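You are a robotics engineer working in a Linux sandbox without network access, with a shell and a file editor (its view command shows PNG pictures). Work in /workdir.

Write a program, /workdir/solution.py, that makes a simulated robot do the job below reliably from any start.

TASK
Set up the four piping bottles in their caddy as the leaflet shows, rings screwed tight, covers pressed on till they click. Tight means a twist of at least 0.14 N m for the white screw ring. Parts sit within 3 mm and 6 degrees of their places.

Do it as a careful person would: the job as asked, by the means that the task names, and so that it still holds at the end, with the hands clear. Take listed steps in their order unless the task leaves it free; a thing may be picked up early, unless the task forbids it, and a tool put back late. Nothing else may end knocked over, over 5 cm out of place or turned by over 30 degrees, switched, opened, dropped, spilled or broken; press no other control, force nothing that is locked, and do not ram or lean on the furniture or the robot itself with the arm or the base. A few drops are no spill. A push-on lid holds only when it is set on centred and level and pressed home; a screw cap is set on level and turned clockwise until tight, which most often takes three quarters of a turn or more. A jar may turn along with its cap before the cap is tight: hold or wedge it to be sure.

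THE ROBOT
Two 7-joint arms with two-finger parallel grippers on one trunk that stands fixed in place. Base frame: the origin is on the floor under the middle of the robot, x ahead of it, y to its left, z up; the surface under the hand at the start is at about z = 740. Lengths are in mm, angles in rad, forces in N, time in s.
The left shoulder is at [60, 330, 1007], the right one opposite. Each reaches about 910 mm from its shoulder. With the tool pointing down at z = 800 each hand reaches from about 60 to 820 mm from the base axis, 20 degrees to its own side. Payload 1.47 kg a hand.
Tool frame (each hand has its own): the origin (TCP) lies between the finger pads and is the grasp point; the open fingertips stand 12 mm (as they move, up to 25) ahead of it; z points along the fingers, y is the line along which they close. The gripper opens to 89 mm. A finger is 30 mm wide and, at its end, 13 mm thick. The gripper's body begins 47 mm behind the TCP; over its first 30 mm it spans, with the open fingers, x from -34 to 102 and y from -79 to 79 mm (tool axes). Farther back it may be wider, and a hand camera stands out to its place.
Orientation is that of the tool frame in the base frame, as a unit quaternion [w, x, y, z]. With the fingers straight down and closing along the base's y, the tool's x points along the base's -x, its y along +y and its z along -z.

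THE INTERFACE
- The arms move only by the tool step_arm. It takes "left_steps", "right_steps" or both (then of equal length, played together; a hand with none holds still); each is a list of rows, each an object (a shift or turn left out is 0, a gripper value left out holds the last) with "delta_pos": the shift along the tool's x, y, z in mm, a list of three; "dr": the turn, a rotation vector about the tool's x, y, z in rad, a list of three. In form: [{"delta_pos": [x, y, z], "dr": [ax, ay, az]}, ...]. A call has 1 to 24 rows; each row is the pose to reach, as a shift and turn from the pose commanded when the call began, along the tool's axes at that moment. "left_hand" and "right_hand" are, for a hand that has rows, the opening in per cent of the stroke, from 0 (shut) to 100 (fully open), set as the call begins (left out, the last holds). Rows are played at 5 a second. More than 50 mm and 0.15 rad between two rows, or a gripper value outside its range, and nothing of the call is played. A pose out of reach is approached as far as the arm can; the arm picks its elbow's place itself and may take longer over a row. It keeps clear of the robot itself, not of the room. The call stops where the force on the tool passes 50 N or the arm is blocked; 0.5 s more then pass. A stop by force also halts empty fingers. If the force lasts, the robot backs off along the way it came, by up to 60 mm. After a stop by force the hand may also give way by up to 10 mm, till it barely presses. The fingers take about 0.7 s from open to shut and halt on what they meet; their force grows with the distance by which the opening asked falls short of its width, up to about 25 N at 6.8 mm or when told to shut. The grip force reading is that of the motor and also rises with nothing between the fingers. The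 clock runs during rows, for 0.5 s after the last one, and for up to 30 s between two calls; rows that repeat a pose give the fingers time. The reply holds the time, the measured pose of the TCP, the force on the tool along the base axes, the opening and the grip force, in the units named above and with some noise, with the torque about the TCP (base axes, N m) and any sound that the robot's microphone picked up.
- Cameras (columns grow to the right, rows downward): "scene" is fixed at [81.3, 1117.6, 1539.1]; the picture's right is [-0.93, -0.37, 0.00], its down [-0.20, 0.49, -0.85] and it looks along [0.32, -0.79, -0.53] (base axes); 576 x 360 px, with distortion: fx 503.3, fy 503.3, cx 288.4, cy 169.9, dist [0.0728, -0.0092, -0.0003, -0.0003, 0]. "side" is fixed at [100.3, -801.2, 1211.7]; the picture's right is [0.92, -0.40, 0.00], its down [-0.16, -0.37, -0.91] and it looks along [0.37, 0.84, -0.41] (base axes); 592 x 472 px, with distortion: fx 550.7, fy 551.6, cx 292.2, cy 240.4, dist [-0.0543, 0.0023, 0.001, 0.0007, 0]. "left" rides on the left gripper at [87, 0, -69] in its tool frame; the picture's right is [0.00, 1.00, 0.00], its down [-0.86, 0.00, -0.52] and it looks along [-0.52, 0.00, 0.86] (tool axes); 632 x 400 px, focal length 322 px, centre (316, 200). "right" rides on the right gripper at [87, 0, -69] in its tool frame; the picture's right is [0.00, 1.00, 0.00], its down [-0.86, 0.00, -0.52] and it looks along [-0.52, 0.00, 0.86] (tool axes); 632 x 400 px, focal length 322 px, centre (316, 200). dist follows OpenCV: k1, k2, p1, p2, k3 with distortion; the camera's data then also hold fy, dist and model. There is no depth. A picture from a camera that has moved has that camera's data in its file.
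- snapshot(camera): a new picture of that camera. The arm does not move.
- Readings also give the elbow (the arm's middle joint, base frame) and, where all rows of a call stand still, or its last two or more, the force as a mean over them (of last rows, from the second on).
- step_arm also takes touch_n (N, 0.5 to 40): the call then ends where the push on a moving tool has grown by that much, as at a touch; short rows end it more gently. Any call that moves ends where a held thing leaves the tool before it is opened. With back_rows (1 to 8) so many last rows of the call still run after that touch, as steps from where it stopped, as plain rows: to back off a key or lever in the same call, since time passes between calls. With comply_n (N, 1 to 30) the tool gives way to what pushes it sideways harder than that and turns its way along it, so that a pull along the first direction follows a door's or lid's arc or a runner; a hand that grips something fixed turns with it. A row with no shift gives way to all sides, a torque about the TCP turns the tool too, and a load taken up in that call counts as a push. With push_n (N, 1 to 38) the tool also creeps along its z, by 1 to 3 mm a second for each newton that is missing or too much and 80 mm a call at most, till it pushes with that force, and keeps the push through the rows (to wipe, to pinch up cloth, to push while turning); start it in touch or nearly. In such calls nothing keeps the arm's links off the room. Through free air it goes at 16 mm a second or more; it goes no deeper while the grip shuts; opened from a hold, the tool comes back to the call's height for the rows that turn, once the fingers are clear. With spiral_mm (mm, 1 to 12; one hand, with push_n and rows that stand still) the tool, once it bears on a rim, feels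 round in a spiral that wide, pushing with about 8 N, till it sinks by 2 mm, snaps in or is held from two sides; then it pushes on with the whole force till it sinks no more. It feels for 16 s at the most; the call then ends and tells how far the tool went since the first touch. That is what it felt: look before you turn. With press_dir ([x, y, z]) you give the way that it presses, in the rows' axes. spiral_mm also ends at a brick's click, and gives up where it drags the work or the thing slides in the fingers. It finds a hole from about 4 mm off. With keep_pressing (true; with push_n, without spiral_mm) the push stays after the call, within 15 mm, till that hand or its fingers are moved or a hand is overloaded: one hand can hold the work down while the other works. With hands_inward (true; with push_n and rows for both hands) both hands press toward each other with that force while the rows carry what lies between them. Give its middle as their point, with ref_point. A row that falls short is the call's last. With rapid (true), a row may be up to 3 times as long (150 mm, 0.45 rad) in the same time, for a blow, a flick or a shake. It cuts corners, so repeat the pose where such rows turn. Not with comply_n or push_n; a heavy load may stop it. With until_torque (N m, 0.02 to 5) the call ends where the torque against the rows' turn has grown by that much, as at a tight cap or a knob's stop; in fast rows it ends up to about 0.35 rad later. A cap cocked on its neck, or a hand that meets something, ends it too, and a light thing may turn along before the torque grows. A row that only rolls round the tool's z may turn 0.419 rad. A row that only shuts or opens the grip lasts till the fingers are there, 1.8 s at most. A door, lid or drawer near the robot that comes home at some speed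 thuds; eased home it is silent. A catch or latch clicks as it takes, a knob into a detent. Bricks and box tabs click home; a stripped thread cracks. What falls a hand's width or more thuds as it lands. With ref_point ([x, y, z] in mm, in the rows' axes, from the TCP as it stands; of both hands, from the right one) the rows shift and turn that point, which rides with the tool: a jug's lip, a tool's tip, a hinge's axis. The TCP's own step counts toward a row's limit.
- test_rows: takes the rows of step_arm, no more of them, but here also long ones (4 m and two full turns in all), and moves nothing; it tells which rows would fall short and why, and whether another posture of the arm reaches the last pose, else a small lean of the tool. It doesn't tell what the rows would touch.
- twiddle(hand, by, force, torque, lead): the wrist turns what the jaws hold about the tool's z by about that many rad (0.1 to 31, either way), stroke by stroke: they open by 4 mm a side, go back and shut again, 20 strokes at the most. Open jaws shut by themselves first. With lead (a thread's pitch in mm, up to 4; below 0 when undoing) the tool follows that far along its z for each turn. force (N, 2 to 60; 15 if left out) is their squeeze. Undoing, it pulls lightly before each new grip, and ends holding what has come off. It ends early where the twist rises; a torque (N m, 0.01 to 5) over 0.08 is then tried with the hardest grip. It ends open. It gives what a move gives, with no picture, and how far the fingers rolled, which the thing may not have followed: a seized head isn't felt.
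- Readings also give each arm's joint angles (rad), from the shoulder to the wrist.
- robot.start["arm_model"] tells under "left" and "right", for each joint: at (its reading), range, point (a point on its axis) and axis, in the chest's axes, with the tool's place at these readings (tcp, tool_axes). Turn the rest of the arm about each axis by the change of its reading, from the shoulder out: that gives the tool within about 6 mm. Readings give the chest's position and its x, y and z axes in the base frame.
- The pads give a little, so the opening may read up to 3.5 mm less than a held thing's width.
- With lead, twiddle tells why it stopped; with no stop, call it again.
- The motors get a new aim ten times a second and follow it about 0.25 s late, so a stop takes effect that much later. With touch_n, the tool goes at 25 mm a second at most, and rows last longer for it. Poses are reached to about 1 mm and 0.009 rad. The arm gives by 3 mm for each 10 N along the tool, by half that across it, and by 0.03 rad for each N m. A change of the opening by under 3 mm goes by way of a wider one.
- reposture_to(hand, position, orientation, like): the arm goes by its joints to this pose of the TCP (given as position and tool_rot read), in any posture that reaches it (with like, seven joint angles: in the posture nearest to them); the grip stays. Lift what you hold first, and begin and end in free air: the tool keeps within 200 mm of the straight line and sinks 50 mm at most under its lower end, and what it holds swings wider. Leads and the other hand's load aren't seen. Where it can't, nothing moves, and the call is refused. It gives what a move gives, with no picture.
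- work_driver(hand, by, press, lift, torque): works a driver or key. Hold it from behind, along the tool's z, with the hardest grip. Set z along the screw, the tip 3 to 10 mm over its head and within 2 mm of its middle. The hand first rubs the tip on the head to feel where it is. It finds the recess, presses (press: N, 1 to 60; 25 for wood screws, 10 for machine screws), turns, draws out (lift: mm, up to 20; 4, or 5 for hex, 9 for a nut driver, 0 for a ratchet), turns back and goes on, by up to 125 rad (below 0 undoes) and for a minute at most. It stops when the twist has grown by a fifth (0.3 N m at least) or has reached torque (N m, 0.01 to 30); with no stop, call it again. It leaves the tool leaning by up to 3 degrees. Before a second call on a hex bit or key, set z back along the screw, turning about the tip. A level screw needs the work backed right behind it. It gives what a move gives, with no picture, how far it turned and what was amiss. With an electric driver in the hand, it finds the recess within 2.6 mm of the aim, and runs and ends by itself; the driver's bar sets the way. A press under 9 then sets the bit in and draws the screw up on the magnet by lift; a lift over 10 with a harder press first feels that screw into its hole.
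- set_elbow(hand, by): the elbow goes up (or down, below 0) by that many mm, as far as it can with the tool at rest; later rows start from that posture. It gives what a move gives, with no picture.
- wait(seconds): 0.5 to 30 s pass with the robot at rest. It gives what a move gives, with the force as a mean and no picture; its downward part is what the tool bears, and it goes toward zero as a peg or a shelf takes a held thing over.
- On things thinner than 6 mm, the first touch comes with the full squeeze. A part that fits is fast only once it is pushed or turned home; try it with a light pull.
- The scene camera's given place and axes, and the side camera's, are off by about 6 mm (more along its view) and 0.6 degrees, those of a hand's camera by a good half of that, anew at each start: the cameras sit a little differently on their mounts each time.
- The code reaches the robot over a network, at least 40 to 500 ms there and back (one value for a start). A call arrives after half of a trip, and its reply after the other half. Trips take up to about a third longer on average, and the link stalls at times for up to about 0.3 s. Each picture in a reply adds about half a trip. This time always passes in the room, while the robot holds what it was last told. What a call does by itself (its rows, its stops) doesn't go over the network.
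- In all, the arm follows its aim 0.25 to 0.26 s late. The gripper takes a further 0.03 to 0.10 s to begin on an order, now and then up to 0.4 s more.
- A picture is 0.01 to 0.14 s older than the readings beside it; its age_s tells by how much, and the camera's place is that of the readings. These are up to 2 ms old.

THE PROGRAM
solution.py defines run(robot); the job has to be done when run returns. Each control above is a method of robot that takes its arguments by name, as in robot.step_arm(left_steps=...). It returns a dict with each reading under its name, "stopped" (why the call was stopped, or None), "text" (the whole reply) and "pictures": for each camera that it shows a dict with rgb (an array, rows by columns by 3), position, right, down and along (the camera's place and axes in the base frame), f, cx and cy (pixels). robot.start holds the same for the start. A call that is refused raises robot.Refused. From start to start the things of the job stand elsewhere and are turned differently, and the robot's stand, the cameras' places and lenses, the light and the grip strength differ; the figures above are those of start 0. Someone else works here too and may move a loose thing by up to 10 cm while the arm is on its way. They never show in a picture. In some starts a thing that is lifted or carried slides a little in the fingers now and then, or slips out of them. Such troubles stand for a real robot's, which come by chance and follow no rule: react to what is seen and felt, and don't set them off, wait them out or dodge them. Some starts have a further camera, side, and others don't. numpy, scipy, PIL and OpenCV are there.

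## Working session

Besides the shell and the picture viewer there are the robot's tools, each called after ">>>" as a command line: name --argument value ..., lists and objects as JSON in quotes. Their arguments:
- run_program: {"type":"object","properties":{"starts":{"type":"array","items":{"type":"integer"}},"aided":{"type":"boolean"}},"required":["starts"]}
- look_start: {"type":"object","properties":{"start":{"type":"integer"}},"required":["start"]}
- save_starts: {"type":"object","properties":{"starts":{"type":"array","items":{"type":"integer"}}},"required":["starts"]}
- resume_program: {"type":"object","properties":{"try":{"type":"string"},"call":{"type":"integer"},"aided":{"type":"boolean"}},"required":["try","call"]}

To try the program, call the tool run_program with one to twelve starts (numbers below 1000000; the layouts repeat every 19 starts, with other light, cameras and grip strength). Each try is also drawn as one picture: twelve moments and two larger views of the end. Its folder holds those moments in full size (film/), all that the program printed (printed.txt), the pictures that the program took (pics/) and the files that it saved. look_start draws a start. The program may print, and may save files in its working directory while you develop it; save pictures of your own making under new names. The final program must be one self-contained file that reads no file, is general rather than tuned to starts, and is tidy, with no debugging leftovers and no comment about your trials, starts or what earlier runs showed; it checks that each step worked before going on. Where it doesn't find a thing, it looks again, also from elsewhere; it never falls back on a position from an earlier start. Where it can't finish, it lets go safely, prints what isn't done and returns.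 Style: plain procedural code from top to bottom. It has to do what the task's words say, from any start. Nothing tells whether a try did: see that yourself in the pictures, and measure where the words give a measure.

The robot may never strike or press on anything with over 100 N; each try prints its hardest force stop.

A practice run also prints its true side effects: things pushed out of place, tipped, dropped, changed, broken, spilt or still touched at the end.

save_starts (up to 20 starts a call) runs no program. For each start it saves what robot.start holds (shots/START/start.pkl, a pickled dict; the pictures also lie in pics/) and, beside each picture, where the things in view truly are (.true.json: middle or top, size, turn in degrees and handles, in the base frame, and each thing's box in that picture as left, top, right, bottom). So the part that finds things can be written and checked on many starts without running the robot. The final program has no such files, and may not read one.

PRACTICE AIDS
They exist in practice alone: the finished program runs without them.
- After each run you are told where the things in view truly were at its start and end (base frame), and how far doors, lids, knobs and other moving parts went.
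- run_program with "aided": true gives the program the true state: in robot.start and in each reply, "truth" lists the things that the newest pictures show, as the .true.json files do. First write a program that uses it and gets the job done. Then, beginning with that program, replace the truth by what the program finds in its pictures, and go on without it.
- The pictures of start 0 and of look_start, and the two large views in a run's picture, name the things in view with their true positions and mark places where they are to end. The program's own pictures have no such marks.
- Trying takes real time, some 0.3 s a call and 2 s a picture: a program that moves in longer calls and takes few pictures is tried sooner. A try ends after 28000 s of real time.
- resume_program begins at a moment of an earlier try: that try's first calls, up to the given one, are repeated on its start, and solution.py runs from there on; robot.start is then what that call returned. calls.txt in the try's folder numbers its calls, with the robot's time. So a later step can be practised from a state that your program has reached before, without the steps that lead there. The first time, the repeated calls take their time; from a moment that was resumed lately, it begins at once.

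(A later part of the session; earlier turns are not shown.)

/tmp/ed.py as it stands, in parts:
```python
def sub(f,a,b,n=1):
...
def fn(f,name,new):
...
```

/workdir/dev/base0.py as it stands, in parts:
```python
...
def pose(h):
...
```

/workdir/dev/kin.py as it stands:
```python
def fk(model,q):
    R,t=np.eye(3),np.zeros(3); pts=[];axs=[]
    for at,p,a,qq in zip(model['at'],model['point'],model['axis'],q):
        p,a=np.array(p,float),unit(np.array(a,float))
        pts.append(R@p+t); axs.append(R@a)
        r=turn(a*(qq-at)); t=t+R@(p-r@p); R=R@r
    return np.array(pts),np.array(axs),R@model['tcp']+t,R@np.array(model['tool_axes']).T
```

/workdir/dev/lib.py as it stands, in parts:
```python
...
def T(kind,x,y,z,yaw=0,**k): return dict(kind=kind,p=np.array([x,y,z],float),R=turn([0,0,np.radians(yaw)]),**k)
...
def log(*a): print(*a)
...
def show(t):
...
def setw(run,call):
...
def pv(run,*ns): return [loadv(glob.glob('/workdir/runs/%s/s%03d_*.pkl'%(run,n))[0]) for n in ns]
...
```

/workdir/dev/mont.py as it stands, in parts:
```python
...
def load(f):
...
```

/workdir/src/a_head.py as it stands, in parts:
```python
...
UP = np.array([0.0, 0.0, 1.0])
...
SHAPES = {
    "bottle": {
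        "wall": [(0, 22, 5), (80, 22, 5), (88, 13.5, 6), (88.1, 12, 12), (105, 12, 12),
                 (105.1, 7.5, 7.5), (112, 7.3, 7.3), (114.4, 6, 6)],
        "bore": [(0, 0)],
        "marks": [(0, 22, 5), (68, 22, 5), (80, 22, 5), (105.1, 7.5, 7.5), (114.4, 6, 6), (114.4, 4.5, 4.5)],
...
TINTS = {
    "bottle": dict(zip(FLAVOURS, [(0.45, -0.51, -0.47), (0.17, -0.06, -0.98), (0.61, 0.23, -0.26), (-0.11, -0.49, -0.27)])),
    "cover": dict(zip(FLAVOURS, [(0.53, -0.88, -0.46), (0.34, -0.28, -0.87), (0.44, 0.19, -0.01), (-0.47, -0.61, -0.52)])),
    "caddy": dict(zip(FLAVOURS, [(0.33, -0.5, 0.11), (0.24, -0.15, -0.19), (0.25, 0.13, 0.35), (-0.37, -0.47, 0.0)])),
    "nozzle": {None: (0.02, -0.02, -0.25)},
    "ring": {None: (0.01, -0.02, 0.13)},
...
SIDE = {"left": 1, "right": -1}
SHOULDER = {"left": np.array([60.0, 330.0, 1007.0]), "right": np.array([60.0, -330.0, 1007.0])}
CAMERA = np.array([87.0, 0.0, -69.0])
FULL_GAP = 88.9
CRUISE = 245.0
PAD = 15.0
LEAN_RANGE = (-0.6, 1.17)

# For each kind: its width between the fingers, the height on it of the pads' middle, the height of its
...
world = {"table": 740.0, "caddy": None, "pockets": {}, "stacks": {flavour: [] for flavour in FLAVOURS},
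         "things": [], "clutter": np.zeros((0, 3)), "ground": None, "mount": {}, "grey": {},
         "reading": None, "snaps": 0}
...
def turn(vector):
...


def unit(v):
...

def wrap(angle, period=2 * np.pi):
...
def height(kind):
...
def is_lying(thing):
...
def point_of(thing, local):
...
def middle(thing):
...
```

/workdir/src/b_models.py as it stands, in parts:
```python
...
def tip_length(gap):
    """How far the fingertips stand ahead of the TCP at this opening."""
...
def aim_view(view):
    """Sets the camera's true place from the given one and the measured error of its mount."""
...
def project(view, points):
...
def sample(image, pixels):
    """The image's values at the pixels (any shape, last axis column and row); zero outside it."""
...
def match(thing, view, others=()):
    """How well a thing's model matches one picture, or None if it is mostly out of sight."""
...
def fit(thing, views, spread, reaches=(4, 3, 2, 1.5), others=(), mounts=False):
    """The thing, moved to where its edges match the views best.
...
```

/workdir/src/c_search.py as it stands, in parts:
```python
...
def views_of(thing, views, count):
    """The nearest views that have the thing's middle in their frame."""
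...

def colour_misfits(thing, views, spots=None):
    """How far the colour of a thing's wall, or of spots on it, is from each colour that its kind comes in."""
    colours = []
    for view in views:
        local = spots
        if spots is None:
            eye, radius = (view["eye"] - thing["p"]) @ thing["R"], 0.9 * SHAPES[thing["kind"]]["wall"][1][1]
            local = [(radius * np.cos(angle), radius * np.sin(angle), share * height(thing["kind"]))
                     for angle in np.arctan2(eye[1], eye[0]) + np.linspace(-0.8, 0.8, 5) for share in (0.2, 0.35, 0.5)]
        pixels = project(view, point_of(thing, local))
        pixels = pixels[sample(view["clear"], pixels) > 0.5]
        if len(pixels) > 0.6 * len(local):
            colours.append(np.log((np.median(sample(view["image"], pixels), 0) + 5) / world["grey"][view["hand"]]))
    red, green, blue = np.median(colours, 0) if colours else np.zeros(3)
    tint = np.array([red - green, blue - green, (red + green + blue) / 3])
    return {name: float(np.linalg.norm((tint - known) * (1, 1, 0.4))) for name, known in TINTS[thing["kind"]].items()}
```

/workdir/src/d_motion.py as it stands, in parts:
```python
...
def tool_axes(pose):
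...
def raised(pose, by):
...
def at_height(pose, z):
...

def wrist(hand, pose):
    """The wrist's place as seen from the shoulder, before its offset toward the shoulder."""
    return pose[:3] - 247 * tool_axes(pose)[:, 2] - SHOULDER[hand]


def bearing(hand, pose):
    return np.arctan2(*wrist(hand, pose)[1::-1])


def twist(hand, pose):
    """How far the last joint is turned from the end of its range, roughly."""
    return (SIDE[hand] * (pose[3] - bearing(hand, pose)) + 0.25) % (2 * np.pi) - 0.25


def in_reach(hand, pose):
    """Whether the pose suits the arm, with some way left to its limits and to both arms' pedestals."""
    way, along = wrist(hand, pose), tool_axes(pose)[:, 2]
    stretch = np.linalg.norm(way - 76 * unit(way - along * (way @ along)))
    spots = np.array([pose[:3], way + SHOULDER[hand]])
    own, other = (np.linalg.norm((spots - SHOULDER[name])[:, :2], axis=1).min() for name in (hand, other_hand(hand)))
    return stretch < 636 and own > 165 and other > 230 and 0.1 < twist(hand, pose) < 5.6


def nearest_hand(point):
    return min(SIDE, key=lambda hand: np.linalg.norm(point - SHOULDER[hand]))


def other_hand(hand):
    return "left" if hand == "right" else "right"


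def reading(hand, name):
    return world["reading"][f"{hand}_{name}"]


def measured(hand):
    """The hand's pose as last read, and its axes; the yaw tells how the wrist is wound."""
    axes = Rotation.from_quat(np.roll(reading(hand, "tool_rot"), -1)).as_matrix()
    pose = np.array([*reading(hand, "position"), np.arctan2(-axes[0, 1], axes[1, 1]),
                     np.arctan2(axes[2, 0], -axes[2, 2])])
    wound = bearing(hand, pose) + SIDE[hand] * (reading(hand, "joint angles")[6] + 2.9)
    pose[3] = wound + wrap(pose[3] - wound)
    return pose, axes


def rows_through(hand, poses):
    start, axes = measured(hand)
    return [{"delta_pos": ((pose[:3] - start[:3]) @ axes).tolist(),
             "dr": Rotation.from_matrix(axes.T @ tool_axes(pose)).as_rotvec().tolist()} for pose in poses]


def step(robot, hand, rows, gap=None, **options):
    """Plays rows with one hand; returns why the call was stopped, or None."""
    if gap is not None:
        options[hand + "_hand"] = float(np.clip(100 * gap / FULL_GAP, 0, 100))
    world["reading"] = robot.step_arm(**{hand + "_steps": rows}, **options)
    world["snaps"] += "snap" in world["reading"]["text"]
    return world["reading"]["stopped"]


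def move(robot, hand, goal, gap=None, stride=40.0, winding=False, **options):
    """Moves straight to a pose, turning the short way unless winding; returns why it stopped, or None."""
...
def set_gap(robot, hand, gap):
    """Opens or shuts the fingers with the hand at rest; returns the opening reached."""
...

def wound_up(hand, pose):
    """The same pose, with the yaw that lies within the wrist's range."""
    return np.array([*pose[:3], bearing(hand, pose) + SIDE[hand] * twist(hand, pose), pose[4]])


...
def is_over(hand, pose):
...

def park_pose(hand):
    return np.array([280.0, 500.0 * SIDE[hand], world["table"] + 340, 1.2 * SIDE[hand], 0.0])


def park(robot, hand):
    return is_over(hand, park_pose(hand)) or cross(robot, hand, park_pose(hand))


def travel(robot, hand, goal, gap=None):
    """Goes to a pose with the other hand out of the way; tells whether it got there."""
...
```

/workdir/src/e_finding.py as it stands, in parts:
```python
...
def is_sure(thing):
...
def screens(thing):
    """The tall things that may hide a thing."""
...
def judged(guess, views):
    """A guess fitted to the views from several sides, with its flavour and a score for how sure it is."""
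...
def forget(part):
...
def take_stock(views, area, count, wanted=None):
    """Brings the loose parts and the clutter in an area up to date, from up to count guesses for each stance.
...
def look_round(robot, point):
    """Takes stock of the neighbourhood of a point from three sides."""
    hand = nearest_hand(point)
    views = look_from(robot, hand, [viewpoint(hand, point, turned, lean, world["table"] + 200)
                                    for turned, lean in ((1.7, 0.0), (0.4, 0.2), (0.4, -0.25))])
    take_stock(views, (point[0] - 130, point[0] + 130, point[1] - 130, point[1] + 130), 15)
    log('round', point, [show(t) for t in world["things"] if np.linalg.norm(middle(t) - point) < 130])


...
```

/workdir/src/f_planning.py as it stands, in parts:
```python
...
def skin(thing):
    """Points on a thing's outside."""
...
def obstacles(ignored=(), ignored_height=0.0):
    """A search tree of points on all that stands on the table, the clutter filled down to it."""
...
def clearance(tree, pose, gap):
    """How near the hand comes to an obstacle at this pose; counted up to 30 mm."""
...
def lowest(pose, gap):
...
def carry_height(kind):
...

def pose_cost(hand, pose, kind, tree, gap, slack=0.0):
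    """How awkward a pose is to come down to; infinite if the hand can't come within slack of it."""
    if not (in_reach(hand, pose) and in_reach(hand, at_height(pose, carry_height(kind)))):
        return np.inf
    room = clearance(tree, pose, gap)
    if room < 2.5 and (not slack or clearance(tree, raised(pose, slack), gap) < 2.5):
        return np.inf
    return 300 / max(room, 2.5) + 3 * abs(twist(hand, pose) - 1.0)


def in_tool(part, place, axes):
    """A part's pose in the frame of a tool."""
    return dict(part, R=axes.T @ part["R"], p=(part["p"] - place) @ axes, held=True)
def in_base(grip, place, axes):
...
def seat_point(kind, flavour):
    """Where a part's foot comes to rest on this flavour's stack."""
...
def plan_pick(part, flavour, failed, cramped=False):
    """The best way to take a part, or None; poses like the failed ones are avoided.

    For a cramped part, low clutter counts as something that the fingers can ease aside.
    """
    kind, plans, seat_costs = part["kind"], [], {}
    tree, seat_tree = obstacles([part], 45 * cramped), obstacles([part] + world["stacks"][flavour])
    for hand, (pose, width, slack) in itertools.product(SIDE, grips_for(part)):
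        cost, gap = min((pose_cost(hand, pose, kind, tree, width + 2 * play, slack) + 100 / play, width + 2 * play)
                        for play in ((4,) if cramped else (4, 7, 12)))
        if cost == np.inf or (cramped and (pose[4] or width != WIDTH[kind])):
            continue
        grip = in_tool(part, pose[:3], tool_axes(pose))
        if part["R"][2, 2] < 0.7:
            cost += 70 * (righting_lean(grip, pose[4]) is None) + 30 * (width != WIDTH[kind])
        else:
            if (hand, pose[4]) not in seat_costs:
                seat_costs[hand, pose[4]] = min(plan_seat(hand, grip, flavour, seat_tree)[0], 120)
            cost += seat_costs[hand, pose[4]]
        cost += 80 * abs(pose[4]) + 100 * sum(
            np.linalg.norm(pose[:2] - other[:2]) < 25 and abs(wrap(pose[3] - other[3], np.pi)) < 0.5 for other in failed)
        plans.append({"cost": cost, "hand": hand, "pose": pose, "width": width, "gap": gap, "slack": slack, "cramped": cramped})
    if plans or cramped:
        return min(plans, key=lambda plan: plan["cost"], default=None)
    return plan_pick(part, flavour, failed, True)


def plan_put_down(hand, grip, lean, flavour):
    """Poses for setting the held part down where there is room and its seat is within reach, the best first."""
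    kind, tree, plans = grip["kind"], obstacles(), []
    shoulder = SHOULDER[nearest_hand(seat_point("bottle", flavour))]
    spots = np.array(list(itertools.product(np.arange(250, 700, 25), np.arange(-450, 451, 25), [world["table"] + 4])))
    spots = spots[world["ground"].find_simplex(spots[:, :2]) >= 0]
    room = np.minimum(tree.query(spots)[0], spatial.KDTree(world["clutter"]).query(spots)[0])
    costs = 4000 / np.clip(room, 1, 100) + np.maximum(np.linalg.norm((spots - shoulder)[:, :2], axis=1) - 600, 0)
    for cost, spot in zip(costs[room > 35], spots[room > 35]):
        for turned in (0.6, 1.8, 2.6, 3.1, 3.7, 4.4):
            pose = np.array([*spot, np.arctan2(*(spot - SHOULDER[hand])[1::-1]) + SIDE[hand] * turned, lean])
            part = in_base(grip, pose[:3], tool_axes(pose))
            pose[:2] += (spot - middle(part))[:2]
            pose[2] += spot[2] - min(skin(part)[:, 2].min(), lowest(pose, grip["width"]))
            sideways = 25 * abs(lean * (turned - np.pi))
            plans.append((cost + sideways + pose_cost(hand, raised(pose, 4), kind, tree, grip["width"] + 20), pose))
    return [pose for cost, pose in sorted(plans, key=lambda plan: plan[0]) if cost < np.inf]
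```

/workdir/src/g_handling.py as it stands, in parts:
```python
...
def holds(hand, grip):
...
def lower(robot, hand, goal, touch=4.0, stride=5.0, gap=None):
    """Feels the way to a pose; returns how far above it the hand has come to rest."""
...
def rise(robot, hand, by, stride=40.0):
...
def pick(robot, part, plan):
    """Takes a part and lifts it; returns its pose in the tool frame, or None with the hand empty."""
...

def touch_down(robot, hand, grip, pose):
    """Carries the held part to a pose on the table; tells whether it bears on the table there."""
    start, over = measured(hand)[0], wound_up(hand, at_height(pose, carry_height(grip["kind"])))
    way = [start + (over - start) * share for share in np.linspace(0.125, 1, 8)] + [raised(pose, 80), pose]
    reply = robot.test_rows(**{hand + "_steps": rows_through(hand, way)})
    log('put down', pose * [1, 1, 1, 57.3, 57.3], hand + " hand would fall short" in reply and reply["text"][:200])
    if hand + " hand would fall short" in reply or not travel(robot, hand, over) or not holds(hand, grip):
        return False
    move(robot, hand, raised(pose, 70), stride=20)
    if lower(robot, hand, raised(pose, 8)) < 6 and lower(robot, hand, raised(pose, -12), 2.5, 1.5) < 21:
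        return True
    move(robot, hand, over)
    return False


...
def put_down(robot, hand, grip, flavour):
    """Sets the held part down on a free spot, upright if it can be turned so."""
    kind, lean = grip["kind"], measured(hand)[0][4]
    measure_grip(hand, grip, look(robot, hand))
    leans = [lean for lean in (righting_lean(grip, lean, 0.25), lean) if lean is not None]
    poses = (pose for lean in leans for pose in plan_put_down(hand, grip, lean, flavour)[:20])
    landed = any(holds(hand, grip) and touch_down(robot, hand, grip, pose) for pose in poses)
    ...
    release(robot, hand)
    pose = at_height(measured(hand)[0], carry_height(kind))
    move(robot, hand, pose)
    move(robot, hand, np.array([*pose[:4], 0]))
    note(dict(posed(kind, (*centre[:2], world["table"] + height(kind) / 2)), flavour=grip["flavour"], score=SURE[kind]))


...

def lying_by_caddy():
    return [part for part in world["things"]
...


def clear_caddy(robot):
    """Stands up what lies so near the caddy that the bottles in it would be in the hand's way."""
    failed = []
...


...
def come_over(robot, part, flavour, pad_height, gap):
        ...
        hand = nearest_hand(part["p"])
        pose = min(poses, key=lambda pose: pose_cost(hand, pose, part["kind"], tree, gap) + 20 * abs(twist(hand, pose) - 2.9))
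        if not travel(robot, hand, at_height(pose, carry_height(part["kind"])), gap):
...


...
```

```bash
cd /workdir && cp -r src src_bak_021 && cat > /tmp/edit1.py <<'E'
exec(open('/workdir/dev/ed.py').read())
s=open('/workdir/src/d_motion.py').read()
a=s.index('def wrist(hand, pose):'); b=s.index('def nearest_hand')
s=s[:a]+'''def bearing(hand, pose):
    """The direction from the shoulder to the back of the hand."""
    return np.arctan2(*(pose[:3] - WRIST[0] * tool_axes(pose)[:, 2] - SHOULDER[hand])[1::-1])


def posture(hand, pose):
    """The joint angles, elbow and wrist for a pose, with the whole arm in one plane with the tool's axis."""
    axes, mirror = tool_axes(pose), np.array([-SIDE[hand], 1])
    way = pose[:3] - WRIST[0] * axes[:, 2] - SHOULDER[hand]
    outward = unit(way - axes[:, 2] * (way @ axes[:, 2]))
    way, normal = way - WRIST[1] * outward, np.cross(outward, axes[:, 2])
    upper, fore = complex(*UPPER_ARM), complex(*FOREARM)
    bend = np.arccos(np.clip((way @ way - abs(upper) ** 2 - abs(fore) ** 2) / (2 * abs(upper * fore)), -1, 1))
    bend += np.angle(upper / fore)
    along = turn(-normal * np.angle(upper + fore * np.exp(1j * bend))) @ unit(way)
    frame = np.column_stack([np.cross(normal, along), normal, along])
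    first = np.arctan2(*along[1::-1])
    first -= np.pi * round((first - np.arctan2(-normal[0], normal[1])) / np.pi)
    rest = turn(-UP * first) @ frame
    last = (frame @ turn([0, bend, 0])).T @ axes
    joints = np.array([first, np.arctan2(rest[0, 2], rest[2, 2]), np.arctan2(*rest[1, :2]), bend,
                       0, np.arctan2(last[0, 2], last[2, 2]), np.arctan2(*-last[1, :2])]) * np.resize(mirror, 7)
    return joints, SHOULDER[hand] + frame[:, [2, 0]] @ UPPER_ARM, SHOULDER[hand] + way


def in_reach(hand, pose):
    """Whether the pose suits the arm, with some way left to its limits, the table and both arms' pedestals."""
    joints, elbow, wrist = posture(hand, pose)
    spots = np.array([pose[:3], pose[:3] - WRIST[0] * tool_axes(pose)[:, 2]])
    own, other = (np.linalg.norm((spots - SHOULDER[name])[:, :2], axis=1).min() for name in (hand, other_hand(hand)))
    return (np.all((joints > JOINT_LIMITS[0]) & (joints < JOINT_LIMITS[1])) and own > 165 and other > 230
            and wrist[2] > world["table"] + 110 and elbow[2] > world["table"] + 220)


'''+s[b:]
open('/workdir/src/d_motion.py','w').write(s)
fn('d_motion.py','measured','''def measured(hand):
    """The hand's pose as last read, and its axes."""
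    axes = Rotation.from_quat(np.roll(reading(hand, "tool_rot"), -1)).as_matrix()
    yaw, lean = np.arctan2(-axes[0, 1], axes[1, 1]), np.arctan2(axes[2, 0], -axes[2, 2])
    return np.array([*reading(hand, "position"), yaw, lean]), axes
''')
fn('d_motion.py','move','''def move(robot, hand, goal, gap=None, stride=40.0, **options):
    """Moves straight to a pose; returns why it stopped, or None."""
    for _ in range(8):
        start, axes = measured(hand)
        way = goal - start
        way[3] = wrap(way[3])
        count = int(max(np.linalg.norm(way[:3]) / stride, np.abs(way[3:]).sum() / 0.13)) + 1
        rows = [{"delta_pos": (share * way[:3] @ axes).tolist(),
                 "dr": Rotation.from_matrix(axes.T @ tool_axes(start + share * way)).as_rotvec().tolist()}
                for share in np.arange(1, min(count, 22) + 1) / count]
        stopped = step(robot, hand, rows + rows[-1:], gap, **options)
        if stopped or count <= 22 or "out of reach" in world["reading"]["text"]:
            break
    return stopped
''')
s=open('/workdir/src/d_motion.py').read()
a=s.index('def rows_through'); b=s.index('def step(')
s=s[:a]+s[b:]
a=s.index('def wound_up'); b=s.index('def park_pose')
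s=s[:a]+'''def swing(robot, hand, goal):
    """Goes by the joints to a pose, into the posture planned for it; tells whether it got there."""
    try:
        world["reading"] = robot.reposture_to(hand=hand, position=goal[:3].tolist(), like=posture(hand, goal)[0].tolist(),
                                              orientation=np.roll(Rotation.from_matrix(tool_axes(goal)).as_quat(), 1).tolist())
    except robot.Refused:
        log('refused', hand, goal * [1, 1, 1, 57.3, 57.3], 'from', measured(hand)[0] * [1, 1, 1, 57.3, 57.3], _tb.format_exc()[-200:].strip().split("Refused")[-1])
        return False
    log('swing', hand, goal * [1, 1, 1, 57.3, 57.3], 'off', measured(hand)[0][:3] - goal[:3], np.array(reading(hand, "joint angles")) - posture(hand, goal)[0], world["reading"]["stopped"]) if not is_at(hand, goal) or np.abs(np.array(reading(hand, "joint angles")) - posture(hand, goal)[0]).max() > 0.3 else 0
    return is_at(hand, goal)


def is_at(hand, pose):
    return np.linalg.norm((measured(hand)[0] - pose)[:3]) < 10


def halfway(hand, start, goal):
    """An easy pose midway round the shoulder from one pose to another."""
    angle = (bearing(hand, start) + bearing(hand, goal)) / 2
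    x, y, _ = SHOULDER[hand] + turn(UP * angle) @ (420, 0, 0)
    return np.array([x, y, max(start[2], goal[2]), angle + SIDE[hand] * 1.5, 0])


def cross(robot, hand, goal, gap=None):
    """Goes up clear of the things on the table and across to a pose; tells whether it got there."""
    start, safe = measured(hand)[0], min(goal[2], world["table"] + CRUISE - 25)
    if start[2] < safe - 10:
        move(robot, hand, at_height(start, safe))
    if gap is not None and abs(gap - reading(hand, "finger_gap")) > 2:
        set_gap(robot, hand, gap)
    return swing(robot, hand, goal) or (not world["reading"]["stopped"]
                                        and swing(robot, hand, halfway(hand, start, goal)) and swing(robot, hand, goal))


'''+s[b:]
s=s.replace('is_over(hand, park_pose(hand))','is_at(hand, park_pose(hand))')
open('/workdir/src/d_motion.py','w').write(s)
sub('a_head.py','CAMERA = np','''# The arm's links, each as its length along the joint before it and its offset across, and the joints' useful ranges.
UPPER_ARM, FOREARM, WRIST = (293.0, 52.5), (342.5, -77.5), (247.0, 76.0)
JOINT_LIMITS = (-2.7, -1.85, -2.7, 0.8, -2.9, -1.4, -2.92), (2.7, 1.85, 2.7, 3.08, 2.9, 2.9, 2.92)
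CAMERA = np''')
E
cat dev/ed.py; python3 /tmp/edit1.py; python3 - <<'E'
exec(open('/workdir/dev/lib.py').read()); exec(open('/workdir/dev/kin.py').read())
m=pickle.load(open(sorted(glob.glob('/workdir/shots/*/start.pkl'))[0],'rb'))['arm_model']
rng=np.random.default_rng(0); err=[]; t0=time.time(); n=0
for k in range(3000):
    h=['left','right'][k%2]; pose=np.array([rng.uniform(150,850),rng.uniform(-700,700),rng.uniform(760,1050),rng.uniform(-7,7),rng.uniform(-0.6,1.2)])
    if not in_reach(h,pose): continue
    q,e,w=posture(h,pose); p,a,t,R=fk(m[h],q); c=np.array([0,0,1007])
    err.append([np.linalg.norm(t+c-pose[:3]),Rotation.from_matrix(R.T@tool_axes(pose)).magnitude(),np.linalg.norm(p[3]+c-e),np.linalg.norm(p[4]+c-w),*np.abs(q)])
print(len(err),np.max(err,0),time.time()-t0)
t0=time.time()
for k in range(1000): in_reach('left',pose)
print(time.time()-t0)
E
```

```text
def sub(f,a,b,n=1):
    p='/workdir/src/'+f if '/' not in f else f; s=open(p).read(); assert s.count(a)>=1,(f,a); assert n==0 or s.count(a)==n,(f,a,s.count(a)); open(p,'w').write(s.replace(a,b))
def fn(f,name,new):
    import re
    p='/workdir/src/'+f; s=open(p).read(); m=re.search(r'^def %s\(.*?(?=^\S|\Z)'%name,s,re.S|re.M) 
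    i=s.index('def %s('%name); j=re.compile(r'\n\n\n(?=\S)').search(s,i); j=j.start() if j else len(s.rstrip('\n'))
    new=new.strip('\n')
    open(p,'w').write(s[:i]+new+s[j:] if new else s[:i-3]+s[j:])
1195 [0.33 0.   0.11 0.19 2.66 1.5  1.57 3.07 0.   2.34 2.92] 6.031053066253662
0.8143484592437744
```

```bash
cd /workdir && cat src/b_models.py | sed -n '1,290p'
```

```text
# ---------------------------------------------------------------- solid models

def girdle(z, half, corner, step):
    """Points and tangents round a square with rounded corners (a circle if corner equals half)."""
    flat = 2 * (half - corner)
    side = flat + np.pi / 2 * corner
    count = max(3, round(side / step))
    run = (np.arange(count) + 0.5) / count * side
    spin = np.exp(1j * np.clip(run - flat, 0, None) / corner)
    place = half - corner + 1j * (np.minimum(run, flat) - flat / 2) + corner * spin
    quarters = 1j ** np.arange(4)[:, None]
    place, along = (place * quarters).ravel(), (1j * spin * quarters).ravel()
    return (np.column_stack([place.real, place.imag, np.full(len(place), z)]),
            np.column_stack([along.real, along.imag, np.zeros(len(place))]))


def inside(kind, points, inset=0.15):
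    """Which points (in the part's frame) lie in its material."""
    wall, bore = np.array(SHAPES[kind]["wall"]).T, np.array(SHAPES[kind]["bore"]).T
    x, y, z = np.abs(points[..., 0]), np.abs(points[..., 1]), points[..., 2]
    half, corner = np.interp(z, wall[0], wall[1]), np.interp(z, wall[0], wall[2])
    out = np.hypot(np.maximum(x - half + corner, 0), np.maximum(y - half + corner, 0)) - corner
    hole = np.interp(z, bore[0], bore[1])
    return ((z > inset) & (z < wall[0, -1] - inset) & (out < -inset)
            & ((hole == 0) | (np.hypot(x, y) > hole + inset)))


@functools.lru_cache(None)
def fixed_edges(kind):
    """A model's edges that don't depend on the view: points, tangents, and whether they are sharp."""
    if kind == "caddy":
        boxes = [(0, 0, *CADDY_SIZE[:2])]
        for x in POCKET_X:
            boxes += [(x, 0, POCKET_MOUTH, POCKET_MOUTH), (x, STRIP_Y, *STRIP_SIZE)]
        rows = []
        for x, y, length, width in boxes:
            for sign in (-0.5, 0.5):
                rows += [(x + s, y + sign * width, CADDY_SIZE[2], 1, 0, 0)
                         for s in np.linspace(-length / 2, length / 2, 2 + int(length / 7))[1:-1]]
                rows += [(x + sign * length, y + s, CADDY_SIZE[2], 0, 1, 0)
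                         for s in np.linspace(-width / 2, width / 2, 4 + int(width / 10))[1:-1]]
        rows = np.array(rows, float)
        return rows[:, :3], rows[:, 3:], np.ones(len(rows), bool)
    shape = SHAPES[kind]
    rows = shape["marks"] + [row for row in shape["wall"] if row not in shape["marks"]]
    rings = [girdle(*row, shape["step"]) for row in rows]
    sharp = [np.full(len(ring[0]), row in shape["marks"]) for row, ring in zip(rows, rings)]
    return np.vstack([r[0] for r in rings]), np.vstack([r[1] for r in rings]), np.concatenate(sharp)


def flank_lines(kind, eye):
    """Points and tangents on the lines along which the view grazes a part's wall."""
    shape = SHAPES[kind]
    points, tangents = [], []
    for (z0, half0, r0), (z1, half1, r1) in itertools.pairwise(shape["wall"]):
        count = round((z1 - z0) / shape["step"])
        if count == 0 or half0 - r0 != half1 - r1:
            continue
        share = (np.arange(count)[:, None] + 0.5) / count
        for centre in {(sx * (half0 - r0), sy * (half0 - r0)) for sx in (-1, 1) for sy in (-1, 1)}:
            sight = eye[:2] - centre
            cosine = (r0 + (r1 - r0) / (z1 - z0) * (eye[2] - z0)) / (np.hypot(*sight) + 1e-9)
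            if abs(cosine) >= 1:
                continue
            for angle in np.arctan2(sight[1], sight[0]) + np.arccos(cosine) * np.array([-1, 1]):
                way = np.array([np.cos(angle), np.sin(angle)])
                low, high = np.append(centre + r0 * way, z0), np.append(centre + r1 * way, z1)
                points.append(low + share * (high - low))
                tangents.append(np.tile(unit(high - low), (count, 1)))
    return points, tangents


def seen_edges(kind, eye):
    """The points and tangents of a model's edges that are seen from eye (all in its frame)."""
    points, tangents, sharp = fixed_edges(kind)
    if kind == "caddy":
        return points, tangents
    more_points, more_tangents = flank_lines(kind, eye)
    points, tangents = np.vstack([points] + more_points), np.vstack([tangents] + more_tangents)
    sharp = np.append(sharp, np.zeros(len(points) - len(sharp), bool))
    steps = np.append([-4.0, -2.0, -1.0], np.geomspace(0.7, 1.1 * height(kind) + 15, 22))
    hit = inside(kind, points[:, None] + steps[:, None] * unit(eye - points)[:, None])
    keep = ~hit[:, 3:].any(1) & (sharp | ~hit[:, :3].any(1)) & ~inside(kind, points, 0.3)
    if eye[2] > 0:
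        outward = np.hypot(points[:, 0], points[:, 1]) > SHAPES[kind]["bore"][0][1] + 0.1
        keep &= (points[:, 2] > 0) | outward
    return points[keep], tangents[keep]


def streaks(eye):
    """Points and tangents on the side of a nozzle that faces eye: the steel gleams along these lines."""
    wall = np.array(SHAPES["nozzle"]["wall"]).T
    z, angle = (grid.ravel() for grid in np.meshgrid(np.arange(4.0, 29, 3), np.linspace(-0.9, 0.9, 7)))
    angle = angle + np.arctan2(eye[1], eye[0])
    outward = np.column_stack([np.cos(angle), np.sin(angle), np.zeros(len(angle))])
    low, high = (outward * np.interp(z + k, wall[0], wall[1])[:, None] + UP * (z + k)[:, None] for k in (0, 1))
    return low, unit(high - low)


def tip_length(gap):
    """How far the fingertips stand ahead of the TCP at this opening."""
    return np.interp(gap, [0, 27, 53, 70, 89], [25, 25, 22.5, 19, 12])


def finger_boxes(gap):
    """Boxes (x0, x1, y0, y1, z0, z1 in the tool frame) round the fingers and their links."""
    tip, y = tip_length(gap), gap / 2
    boxes = [(-15, 15, y, y + 7, tip - 40, tip), (-9, 9, y, y + 13, tip - 40, tip - 9),
             (-15, 15, y, y + 19, tip - 55, tip - 38), (-15, 15, y + 3, y + 32, tip - 70, tip - 52)]
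    return boxes + [(x0, x1, -y1, -y0, z0, z1) for x0, x1, y0, y1, z0, z1 in boxes]


# ---------------------------------------------------------------- pictures

def make_view(picture, hand, tcp, tool, gap):
    """A picture with what is needed to measure in it."""
    image = cv2.GaussianBlur(np.asarray(picture["rgb"], np.float32), (0, 0), 0.8)
    dx, dy = (cv2.Sobel(image, cv2.CV_32F, *order) / 8 for order in ((1, 0), (0, 1)))
    twice = np.dstack([(dx * dx - dy * dy).mean(2), 2 * (dx * dy).mean(2)])
    power = np.hypot(twice[..., 0], twice[..., 1])
    floor = max(9.0, 8 * float(np.median(power)))
    axes = Rotation.from_matrix(np.column_stack([picture[k] for k in ("right", "down", "along")]))
    view = {"hand": hand, "image": image, "tcp": tcp, "tool": tool, "gap": gap, "f": picture["f"],
            "centre": np.array([picture["cx"], picture["cy"]]) - 0.5,
            "given": (np.array(picture["position"], float), axes.as_matrix()),
            "edges": twice / (cv2.dilate(power, np.ones((3, 3))) + floor)[..., None]}
    aim_view(view)
    view["clear"] = np.ones(power.shape, np.uint8)
    for box in finger_boxes(gap):
        corners = np.array(list(itertools.product(box[:2], box[2:4], box[4:])))
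        hull = cv2.convexHull(project(view, tcp + corners @ tool.T).astype(np.int32))
        cv2.fillConvexPoly(view["clear"], hull, 0)
    view["clear"] = cv2.erode(view["clear"], np.ones((13, 13)), borderValue=0)
    return view


def aim_view(view):
    """Sets the camera's true place from the given one and the measured error of its mount."""
    place, axes = view["given"]
    mount = world["mount"].get(view["hand"], np.zeros(6))
    view["eye"], view["axes"] = place + axes @ mount[:3], axes @ turn(mount[3:])


def project(view, points):
    q = (points - view["eye"]) @ view["axes"]
    return view["centre"] + view["f"] * q[..., :2] / np.maximum(q[..., 2:], 1.0)


def sample(image, pixels):
    """The image's values at the pixels (any shape, last axis column and row); zero outside it."""
    flat = pixels.reshape(-1, 2).astype(np.float32)
    padded = np.pad(flat, ((0, 1024 - len(flat) % 1024), (0, 0))).reshape(-1, 1024, 2)
    values = cv2.remap(image, padded, None, cv2.INTER_LINEAR)
    return values.reshape(-1, *image.shape[2:])[:len(flat)].reshape(pixels.shape[:-1] + image.shape[2:])


def covered(points, eye, others):
    """Which points are hidden from eye by these parts."""
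    hidden = np.zeros(len(points), bool)
    rays = points[:, None] + np.arange(2.0, 170.0, 4.0)[:, None] * unit(eye - points)[:, None]
    for other in others:
        if np.linalg.norm(rays[:, ::5] - middle(other), axis=2).min() < 0.6 * height(other["kind"]) + 25:
            hidden |= inside(other["kind"], (rays - other["p"]) @ other["R"], -1.0).any(1)
    return hidden


def lines_in(view, thing, local, tangents):
    """Short lines on a thing as a view shows them: their base-frame points, pixels and normals."""
    points = point_of(thing, local)
    pixels = project(view, points)
    return points, pixels, unit(project(view, points + tangents @ thing["R"].T) - pixels)[:, ::-1] * (1, -1)


def expected_edges(thing, view, others=()):
    """Where a thing's edges should show: base-frame points, pixels, normals, and the share in sight."""
    local, tangents = seen_edges(thing["kind"], (view["eye"] - thing["p"]) @ thing["R"])
    showing = local[:, 2] >= thing.get("sunk", 0)
    points, pixels, normals = lines_in(view, thing, local[showing], tangents[showing])
    keep = (sample(view["clear"], pixels) > 0.5) | bool(thing.get("held"))
    if len(others) and keep.any():
        keep &= ~covered(points, view["eye"], others)
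    return points[keep], pixels[keep], normals[keep], keep.mean()


def edge_fit_at(view, pixels, normals):
    """How well the picture has an edge with that normal at each pixel: 1 at best, about 0 by chance."""
    edges = sample(view["edges"], pixels)
    nx, ny = normals[..., 0], normals[..., 1]
    return edges[..., 0] * (nx * nx - ny * ny) + edges[..., 1] * 2 * nx * ny


def balance(directions):
    """Weights that give each direction of edge a like say, however long it is."""
    weights = ((unit(directions) @ unit(directions).T) ** 12).sum(1) ** -0.8
    return weights / weights.sum()


def match(thing, view, others=()):
    """How well a thing's model matches one picture, or None if it is mostly out of sight."""
    _, pixels, normals, share = expected_edges(thing, view, others)
    if share < (0.25 if thing["kind"] == "caddy" or "sunk" in thing else 0.6):
        return None
    near = pixels + np.array([-0.7, 0.0, 0.7])[:, None, None] * normals
    score = edge_fit_at(view, near, normals).max(0) @ balance(normals)
    if thing["kind"] == "nozzle":
        _, pixels, normals = lines_in(view, thing, *streaks((view["eye"] - thing["p"]) @ thing["R"]))
        score += GLEAM * max(0, edge_fit_at(view, pixels, normals).mean() - 0.12)
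    return float(score)


def nearest_edges(view, pixels, normals, reach):
    """The offset along each normal to the most likely edge, and that edge's weight."""
    offsets = np.arange(-reach - 0.5, reach + 0.6, 0.5)
    line = pixels[:, None] + offsets[:, None] * normals[:, None]
    strength = edge_fit_at(view, line, normals[:, None])
    step = 0.7 * normals[:, None]
    slope = np.linalg.norm(sample(view["image"], line + step) - sample(view["image"], line - step), axis=2)
    peak = (slope[:, 1:-1] >= slope[:, :-2]) & (slope[:, 1:-1] > slope[:, 2:])
    merit = peak * np.maximum(strength[:, 1:-1], 0) * slope[:, 1:-1] ** 0.3
    merit *= np.exp(-0.5 * (offsets[1:-1] / reach) ** 2)
    rows, best = np.arange(len(pixels)), merit.argmax(1) + 1
    before, top, after = (slope[rows, best + k] for k in (-1, 0, 1))
    fine = np.clip(0.5 * (before - after) / (before - 2 * top + after - 1e-6), -0.5, 0.5)
    return offsets[best] + 0.5 * fine, np.maximum(strength[rows, best], 0) * (merit.max(1) > 0)


def best_shift(view, pixels, normals, reach):
    """The shift of all the pixels together, by up to reach, that lays them best on edges."""
    shifts = np.array(list(itertools.product(np.arange(-reach, reach + 0.1, 1.5), repeat=2)))
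    scores = edge_fit_at(view, pixels + shifts[:, None], normals) @ balance(normals)
    return shifts[np.argmax(scores * (1 - 0.15 * (shifts ** 2).sum(1) / reach ** 2))]


def fit(thing, views, spread, reaches=(4, 3, 2, 1.5), others=(), mounts=False):
    """The thing, moved to where its edges match the views best.

    spread tells how far it may be off, as shifts along and turns about the base axes (six
    figures, or a covariance); reaches, how many pixels away edges are sought in each round.
    With mounts, the errors of the cameras' mounts are fitted too.
    """
    thing = dict(thing)
    spread = np.array(spread, float)
    stiffness = np.zeros((18, 18))
    stiffness[:6, :6] = np.linalg.inv((np.diag(spread ** 2) if spread.ndim == 1 else spread) + 1e-9 * np.eye(6))
    stiffness[6:, 6:] = np.diag(np.tile([2.5, 2.5, 5.0] + [0.008] * 3, 2) ** -2.0) * (1 if mounts else 1e12)
    state = np.zeros(18)
    if mounts:
        state[6:] = np.concatenate([world["mount"].get(hand, np.zeros(6)) for hand in ("left", "right")])
    for reach in reaches:
        rows, offsets, weights = [np.zeros((0, 18))], [[]], [[]]
        for view in views:
            points, pixels, normals, _ = expected_edges(thing, view, others)
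            if len(points) < 8:
                continue
            shift = best_shift(view, pixels, normals, reach) if reach > 4 else np.zeros(2)
            offset, weight = nearest_edges(view, pixels + shift, normals, min(reach, 4))
            offset += normals @ shift
            q = (points - view["eye"]) @ view["axes"]
            grad = np.column_stack([normals, -(normals * q[:, :2]).sum(1) / q[:, 2]]) * view["f"] / q[:, 2:]
            row = np.zeros((len(q), 18))
            row[:, :3] = grad @ view["axes"].T
            row[:, 3:6] = np.cross(points - middle(thing), row[:, :3])
            first = 6 if view["hand"] == "left" else 12
            row[:, first:first + 6] = -np.hstack([grad, np.cross(q, grad)])
            rows.append(row), offsets.append(offset), weights.append(weight)
        rows, offsets, weights = np.vstack(rows), np.concatenate(offsets), np.concatenate(weights)
        change = np.zeros(18)
        for width in np.geomspace(reach, 0.3 * min(reach, 4), 8):
            trust = 0.5 * weights / (1 + ((offsets - rows @ change) / width) ** 2)
            change = np.linalg.solve(stiffness + (rows.T * trust) @ rows,
                                     (rows.T * trust) @ offsets - stiffness @ state)
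        state += change
        centre = middle(thing) + change[:3]
        thing["R"] = turn(change[3:6]) @ thing["R"]
        thing["p"] = centre - thing["R"][:, 2] * height(thing["kind"]) / 2
        if mounts:
            world["mount"] = {"left": state[6:12].copy(), "right": state[12:].copy()}
            for view in views:
                aim_view(view)
    return thing
```

```bash
cd /workdir && python3 - <<'E'
exec(open('dev/lib.py').read())
setw('021_start84',78)
vs=pv('021_start84',35,36,37)
b=[t for t in world['things'] if t['kind']=='bottle' and t['flavour']=='raspberry'][0]
print(show(b),[match(b,v,screens(b)) for v in vs], [colour_misfits(b,[v]) for v in vs])
forget(b); j=judged(b,vs); print(show(j))
E
```

```text
bUra0.59(315,-122,798) [0.6415601420030305, 0.603041037678673, 0.6927854123025252] [{'toffee': 0.6356867853551829, 'chocolate': 0.45253373469717634, 'raspberry': 0.42581618460504483, 'pistachio': 0.6662370952048671}, {'toffee': 0.7942888075626978, 'chocolate': 0.6111427304576815, 'raspberry': 0.7103910701380269, 'pistachio': 0.6015995003662342}, {'toffee': 0.718748601464305, 'chocolate': 0.5544032199412258, 'raspberry': 0.08781343776996954, 'pistachio': 0.9437138241005053}]
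bUch0.49(315,-123,798)
```

```bash
cd /workdir && python3 - <<'E'
exec(open('dev/lib.py').read())
rows=[]
for run in ['021_start84','021_start86','021_start90','021_start94','021_start82','017_start58','017_start62','017_start66']:
    ws=sorted(glob.glob('runs/%s/w*.pk'%run)); world.update(pickle.load(open(ws[0],'rb')))
    vs=pv(run,*range(1,25))
    for b in [t for t in world['things'] if t['kind']=='bottle' and is_sure(t)]:
        for v in views_of(b,vs,12):
            eye=(v['eye']-b['p'])@b['R']; m=colour_misfits(b,[v]); 
            if match(b,v,screens(b)) is None: continue
            rows.append((np.hypot(*eye[:2])/eye[2], m[b['flavour']], min(m,key=m.get)==b['flavour']))
rows=np.array(rows)
for lo,hi in zip([0,.1,.15,.2,.25,.3,.35,.4,.5,.7],[.1,.15,.2,.25,.3,.35,.4,.5,.7,3]):
    r=rows[(rows[:,0]>=lo)&(rows[:,0]<hi)]
    if len(r): print(lo,hi,len(r),np.median(r[:,1]).round(2),r[:,2].mean().round(2))
E
```

```text
0 0.1 2 0.69 0.0
0.1 0.15 3 0.71 0.33
0.15 0.2 1 0.73 0.0
0.2 0.25 4 0.65 0.25
0.25 0.3 4 0.28 1.0
0.3 0.35 10 0.23 0.8
0.35 0.4 7 0.1 1.0
0.4 0.5 20 0.07 1.0
0.5 0.7 56 0.09 1.0
0.7 3 65 0.13 1.0
```

```bash
cd /workdir && cat > /tmp/edit2.py <<'E'
exec(open('/workdir/dev/ed.py').read())
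fn('c_search.py','colour_misfits','''def colour_misfits(thing, views, spots=None):
    """How far the colour of a thing's wall, or of spots on it, is from each colour that its kind comes in."""
    colours = []
    for view in views:
        local, eye = spots, (view["eye"] - thing["p"]) @ thing["R"]
        if spots is None:
            radius = 0.9 * SHAPES[thing["kind"]]["wall"][1][1]
            local = [(radius * np.cos(angle), radius * np.sin(angle), share * height(thing["kind"]))
                     for angle in np.arctan2(eye[1], eye[0]) + np.linspace(-0.8, 0.8, 5) for share in (0.2, 0.35, 0.5)]
        pixels = project(view, point_of(thing, local))
        pixels = pixels[sample(view["clear"], pixels) > 0.5]
        under_shoulder = thing["kind"] == "bottle" and np.hypot(*eye[:2]) < 0.33 * eye[2]
        if len(pixels) > 0.6 * len(local) and not under_shoulder:
            colours.append(np.log((np.median(sample(view["image"], pixels), 0) + 5) / world["grey"][view["hand"]]))
    if not colours:
        return {name: float(name != thing.get("flavour")) for name in TINTS[thing["kind"]]}
    red, green, blue = np.median(colours, 0)
    tint = np.array([red - green, blue - green, (red + green + blue) / 3])
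    return {name: float(np.linalg.norm((tint - known) * (1, 1, 0.4))) for name, known in TINTS[thing["kind"]].items()}
''')
sub('e_finding.py','''    take_stock(views, (point[0] - 130, point[0] + 130, point[1] - 130, point[1] + 130), 15)
''','''    if len(views) > 1:
        take_stock(views, (point[0] - 130, point[0] + 130, point[1] - 130, point[1] + 130), 15)
''')
fn('f_planning.py','pose_cost','''def pose_cost(hand, pose, kind, tree, gap, slack=0.0):
    """How awkward a pose is to come down to; infinite if the hand can't come within slack of it."""
    over = at_height(pose, carry_height(kind))
    if not (in_reach(hand, pose) and in_reach(hand, over)):
        return np.inf
    (joints, elbow, wrist), room = posture(hand, pose), clearance(tree, pose, gap)
    if abs(posture(hand, over)[0][6] - joints[6]) > 1 or tree.query(np.linspace(wrist, elbow, 6))[0].min() < 75:
        return np.inf
    if room < 2.5 and (not slack or clearance(tree, raised(pose, slack), gap) < 2.5):
        return np.inf
    return 300 / max(room, 2.5) + 3 * abs(joints[6] + 2.1) + 150 * max(joints[3] - 2.9, 0)
''')
fn('f_planning.py','plan_put_down','''def room_at(spots, tree):
    """How much free table there is round each spot."""
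    return np.minimum(tree.query(spots)[0], spatial.KDTree(world["clutter"]).query(spots)[0])


def plan_put_down(hand, grip, lean, flavour):
    """Poses for setting the held part down where there is room and its seat is within reach, the best first."""
    kind, tree, plans = grip["kind"], obstacles(), []
    shoulder = SHOULDER[nearest_hand(seat_point("bottle", flavour))]
    spots = np.array(list(itertools.product(np.arange(250, 700, 25), np.arange(-450, 451, 25), [world["table"] + 4])))
    spots = spots[world["ground"].find_simplex(spots[:, :2]) >= 0]
    room = room_at(spots, tree)
    costs = 4000 / np.clip(room, 1, 100) + np.maximum(np.linalg.norm((spots - shoulder)[:, :2], axis=1) - 600, 0)
    for turned in (0.4, 0.9, 1.4, 1.9, -1.9, -1.4, -0.9, -0.4):
        for cost, spot in zip(costs[room > 35], spots[room > 35]):
            pose = np.array([*spot, np.arctan2(*(spot - SHOULDER[hand])[1::-1]) + SIDE[hand] * turned, lean])
            part = in_base(grip, pose[:3], tool_axes(pose))
            pose[:2] += (spot - middle(part))[:2]
            pose[2] += spot[2] - min(skin(part)[:, 2].min(), lowest(pose, grip["width"]))
            sideways = 12 * abs(lean * turned)
            plans.append((cost + sideways + pose_cost(hand, raised(pose, 4), kind, tree, grip["width"] + 20), pose))
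    return [pose for cost, pose in sorted(plans, key=lambda plan: plan[0]) if cost < np.inf]


def plan_drag(part):
    """How to draw a part into the open: the hand, its pose with the shut fingers on the part, and the shift; or None."""
    tree, plans = obstacles([part]), []
    top = np.append(middle(part)[:2], skin(part)[:, 2].max())
    for angle in np.arange(0, 2 * np.pi, np.pi / 12):
        shift = turn(UP * angle) @ (DRAG, 0, 0)
        room = room_at(middle(part) + np.outer((0.25, 0.5, 0.75, 1), shift), tree)
        cost = 1500 / min(room[-1], 60) + 1000 / room.min() + 60 * (world["ground"].find_simplex((top + shift)[:2]) < 0)
        for hand, yaw in itertools.product(SIDE, np.arange(0, 2 * np.pi, np.pi / 6)):
            pose = np.array([*top + 5 * unit(shift) + UP * tip_length(0), yaw, 0])
            ends = [pose_cost(hand, pose + np.append(way, [0, 0]), part["kind"], tree, 0) for way in (0 * shift, shift)]
            plans.append((cost + max(ends), hand, pose, shift))
    cost, *plan = min(plans, key=lambda plan: plan[0])
    return plan if cost < np.inf else None
''')
sub('f_planning.py','''        cost += 80 * abs(pose[4]) + 100 * sum(
            np.linalg.norm(pose[:2] - other[:2]) < 25 and abs(wrap(pose[3] - other[3], np.pi)) < 0.5 for other in failed)
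''','''        cost += 80 * abs(pose[4]) + sum(100 * (abs(wrap(pose[3] - other[3], np.pi)) < 0.5) + 15 * (pose[4] == other[4])
                                        for other in failed if np.linalg.norm(pose[:2] - other[:2]) < 25)
''')
sub('a_head.py','PAD = 15.0\n','PAD = 15.0\nDRAG = 55.0\n')
fn('g_handling.py','touch_down','''def touch_down(robot, hand, grip, pose):
    """Carries the held part to a pose on the table; tells whether it bears on the table there."""
    over = at_height(pose, carry_height(grip["kind"]))
    log('put down', pose * [1, 1, 1, 57.3, 57.3], posture(hand, pose)[0])
    if not travel(robot, hand, over) or not holds(hand, grip):
        return False
    move(robot, hand, raised(pose, 70), stride=20)
    if lower(robot, hand, raised(pose, 8)) < 6 and lower(robot, hand, raised(pose, -12), 2.5, 1.5) < 21:
        log('down', reading(hand, "joint angles"))
        return True
    move(robot, hand, over)
    return False
''')
sub('g_handling.py','plan_put_down(hand, grip, lean, flavour)[:20])','plan_put_down(hand, grip, lean, flavour)[:15:3])')
sub('g_handling.py','''    pose = at_height(measured(hand)[0], carry_height(kind))
    move(robot, hand, pose)
    move(robot, hand, np.array([*pose[:4], 0]))
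''','')
fn('g_handling.py','take','''def drag(robot, part):
    """Lays the shut fingers lightly on a hemmed-in part and draws it into the open."""
    plan = plan_drag(part)
    log('drag', plan)
    if plan is None:
        return
    hand, pose, shift = plan
    if travel(robot, hand, at_height(pose, carry_height(part["kind"])), 0) and lower(robot, hand, raised(pose, 15)) < 5:
        lower(robot, hand, raised(pose, -8), 2.0, 1.5)
        move(robot, hand, measured(hand)[0] + np.append(shift, [0, 0]), stride=3, push_n=2.5)
        rise(robot, hand, 40, 10)
        part["p"] = part["p"] + shift


def take(robot, part, flavour, failed):
    """Picks a part up the best way; returns the hand and the grip, or None twice with the try noted as failed."""
    plan = plan_pick(part, flavour, failed)
    log('plan', plan and (plan["hand"], plan["pose"] * [1, 1, 1, 57.3, 57.3], plan["gap"], plan["width"], plan["cramped"], 'room %.1f' % clearance(obstacles([part]), plan["pose"], plan["gap"])))
    grip = plan and pick(robot, part, plan)
    if grip is not None:
        forget(part)
        return plan["hand"], grip
    failed.append(plan["pose"] if plan else np.array([*middle(part), 0, 0]))
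    if plan is None and (is_lying(part) or part["kind"] != "bottle"):
        drag(robot, part)
    return None, None
''')
fn('g_handling.py','lying_by_caddy','')
fn('g_handling.py','clear_caddy','')
sub('h_run.py','    clear_caddy(robot)\n','')
sub('g_handling.py','20 * abs(twist(hand, pose) - 2.9))','20 * abs(posture(hand, pose)[0][6]))')
E
python3 /tmp/edit2.py && grep -n -E 'twist|wound|winding|straighten|rows_through|is_over|wrist\(' src/*.py; python3 - <<'E'
exec(open('/workdir/dev/lib.py').read())
setw('021_start84',503)
n=[t for t in world['things'] if t['kind']=='nozzle' and abs(middle(t)[1]+163)<10][0]
t0=time.time(); print(plan_pick(n,'pistachio',[]), time.time()-t0); p=plan_drag(n); print(p, time.time()-t0)
setw('021_start94',356)
n=[t for t in world['things'] if t['kind']=='nozzle' and abs(middle(t)[1]+381)<10][0]
t0=time.time(); p=plan_pick(n,'toffee',[]); print(p, posture(p['hand'],p['pose']), time.time()-t0)
# nozzle presence before rings
for run in ['021_start90','021_start86','021_start82','017_start58','017_start62']:
    out=[]
    for f in sorted(glob.glob('/workdir/runs/%s/k*_seat.pk'%run)):
        n=int(f.split('/')[-1][1:4]); things,others=pickle.load(open(f,'rb')); b=things[0]
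        if b['kind']!='bottle' or not any(o.get('held') and o['kind']=='ring' for o in others): continue
        v=pv(run,n)[0]; world['mount']=v['raw']['mount']; aim_view(v)
        nz=[o for o in others if o['kind']=='nozzle' and np.linalg.norm((o['p']-b['p'])[:2])<10][0]
        oo=[o for o in others if o is not nz]
        nz=fit(dict(nz,p=b['p']+UP*106),[v],[0.5,0.5,1.5,0,0,0],(4,2,1.5),oo)
        m=match(nz,v,oo); out.append('%d:%s'%(n,'-' if m is None else '%.2f'%m))
    print(run,*out)
E
```

```text
None 1.9972760677337646
['left', array([ 377.01, -161.36,  785.95,    1.05,    0.  ]), array([-53.13,  14.24,   0.  ])] 17.318336486816406
{'cost': np.float64(66.92308644854657), 'hand': 'right', 'pose': array([ 233.74, -385.36,  770.35,    5.5 ,    0.45]), 'width': 19.5, 'gap': 43.5, 'slack': 3, 'cramped': False} (array([ 0.18, -0.22, -0.69,  2.89,  0.  ,  0.85, -2.82]), array([  41.97, -367.18, 1301.78]), array([ 246.71, -432.6 , 1024.09])) 3.608778953552246
021_start90 112:0.64 113:0.66 121:0.16 122:0.19 129:0.62 130:0.63 136:0.63 137:0.64
021_start86 109:0.62 110:0.64 118:0.68 119:0.69 127:0.57 128:0.62 136:0.65 137:0.68
021_start82 302:0.60 303:0.61 311:0.58 312:0.60 320:0.53 321:0.56 329:0.60 330:0.62
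017_start58 127:0.69 128:0.65 136:0.62 137:0.64 145:0.62 146:0.67 147:0.64 148:0.67 156:0.59 157:0.62
017_start62 108:0.61 109:0.56 117:0.65 118:0.66 126:0.64 127:0.61 135:0.60 136:0.64
```

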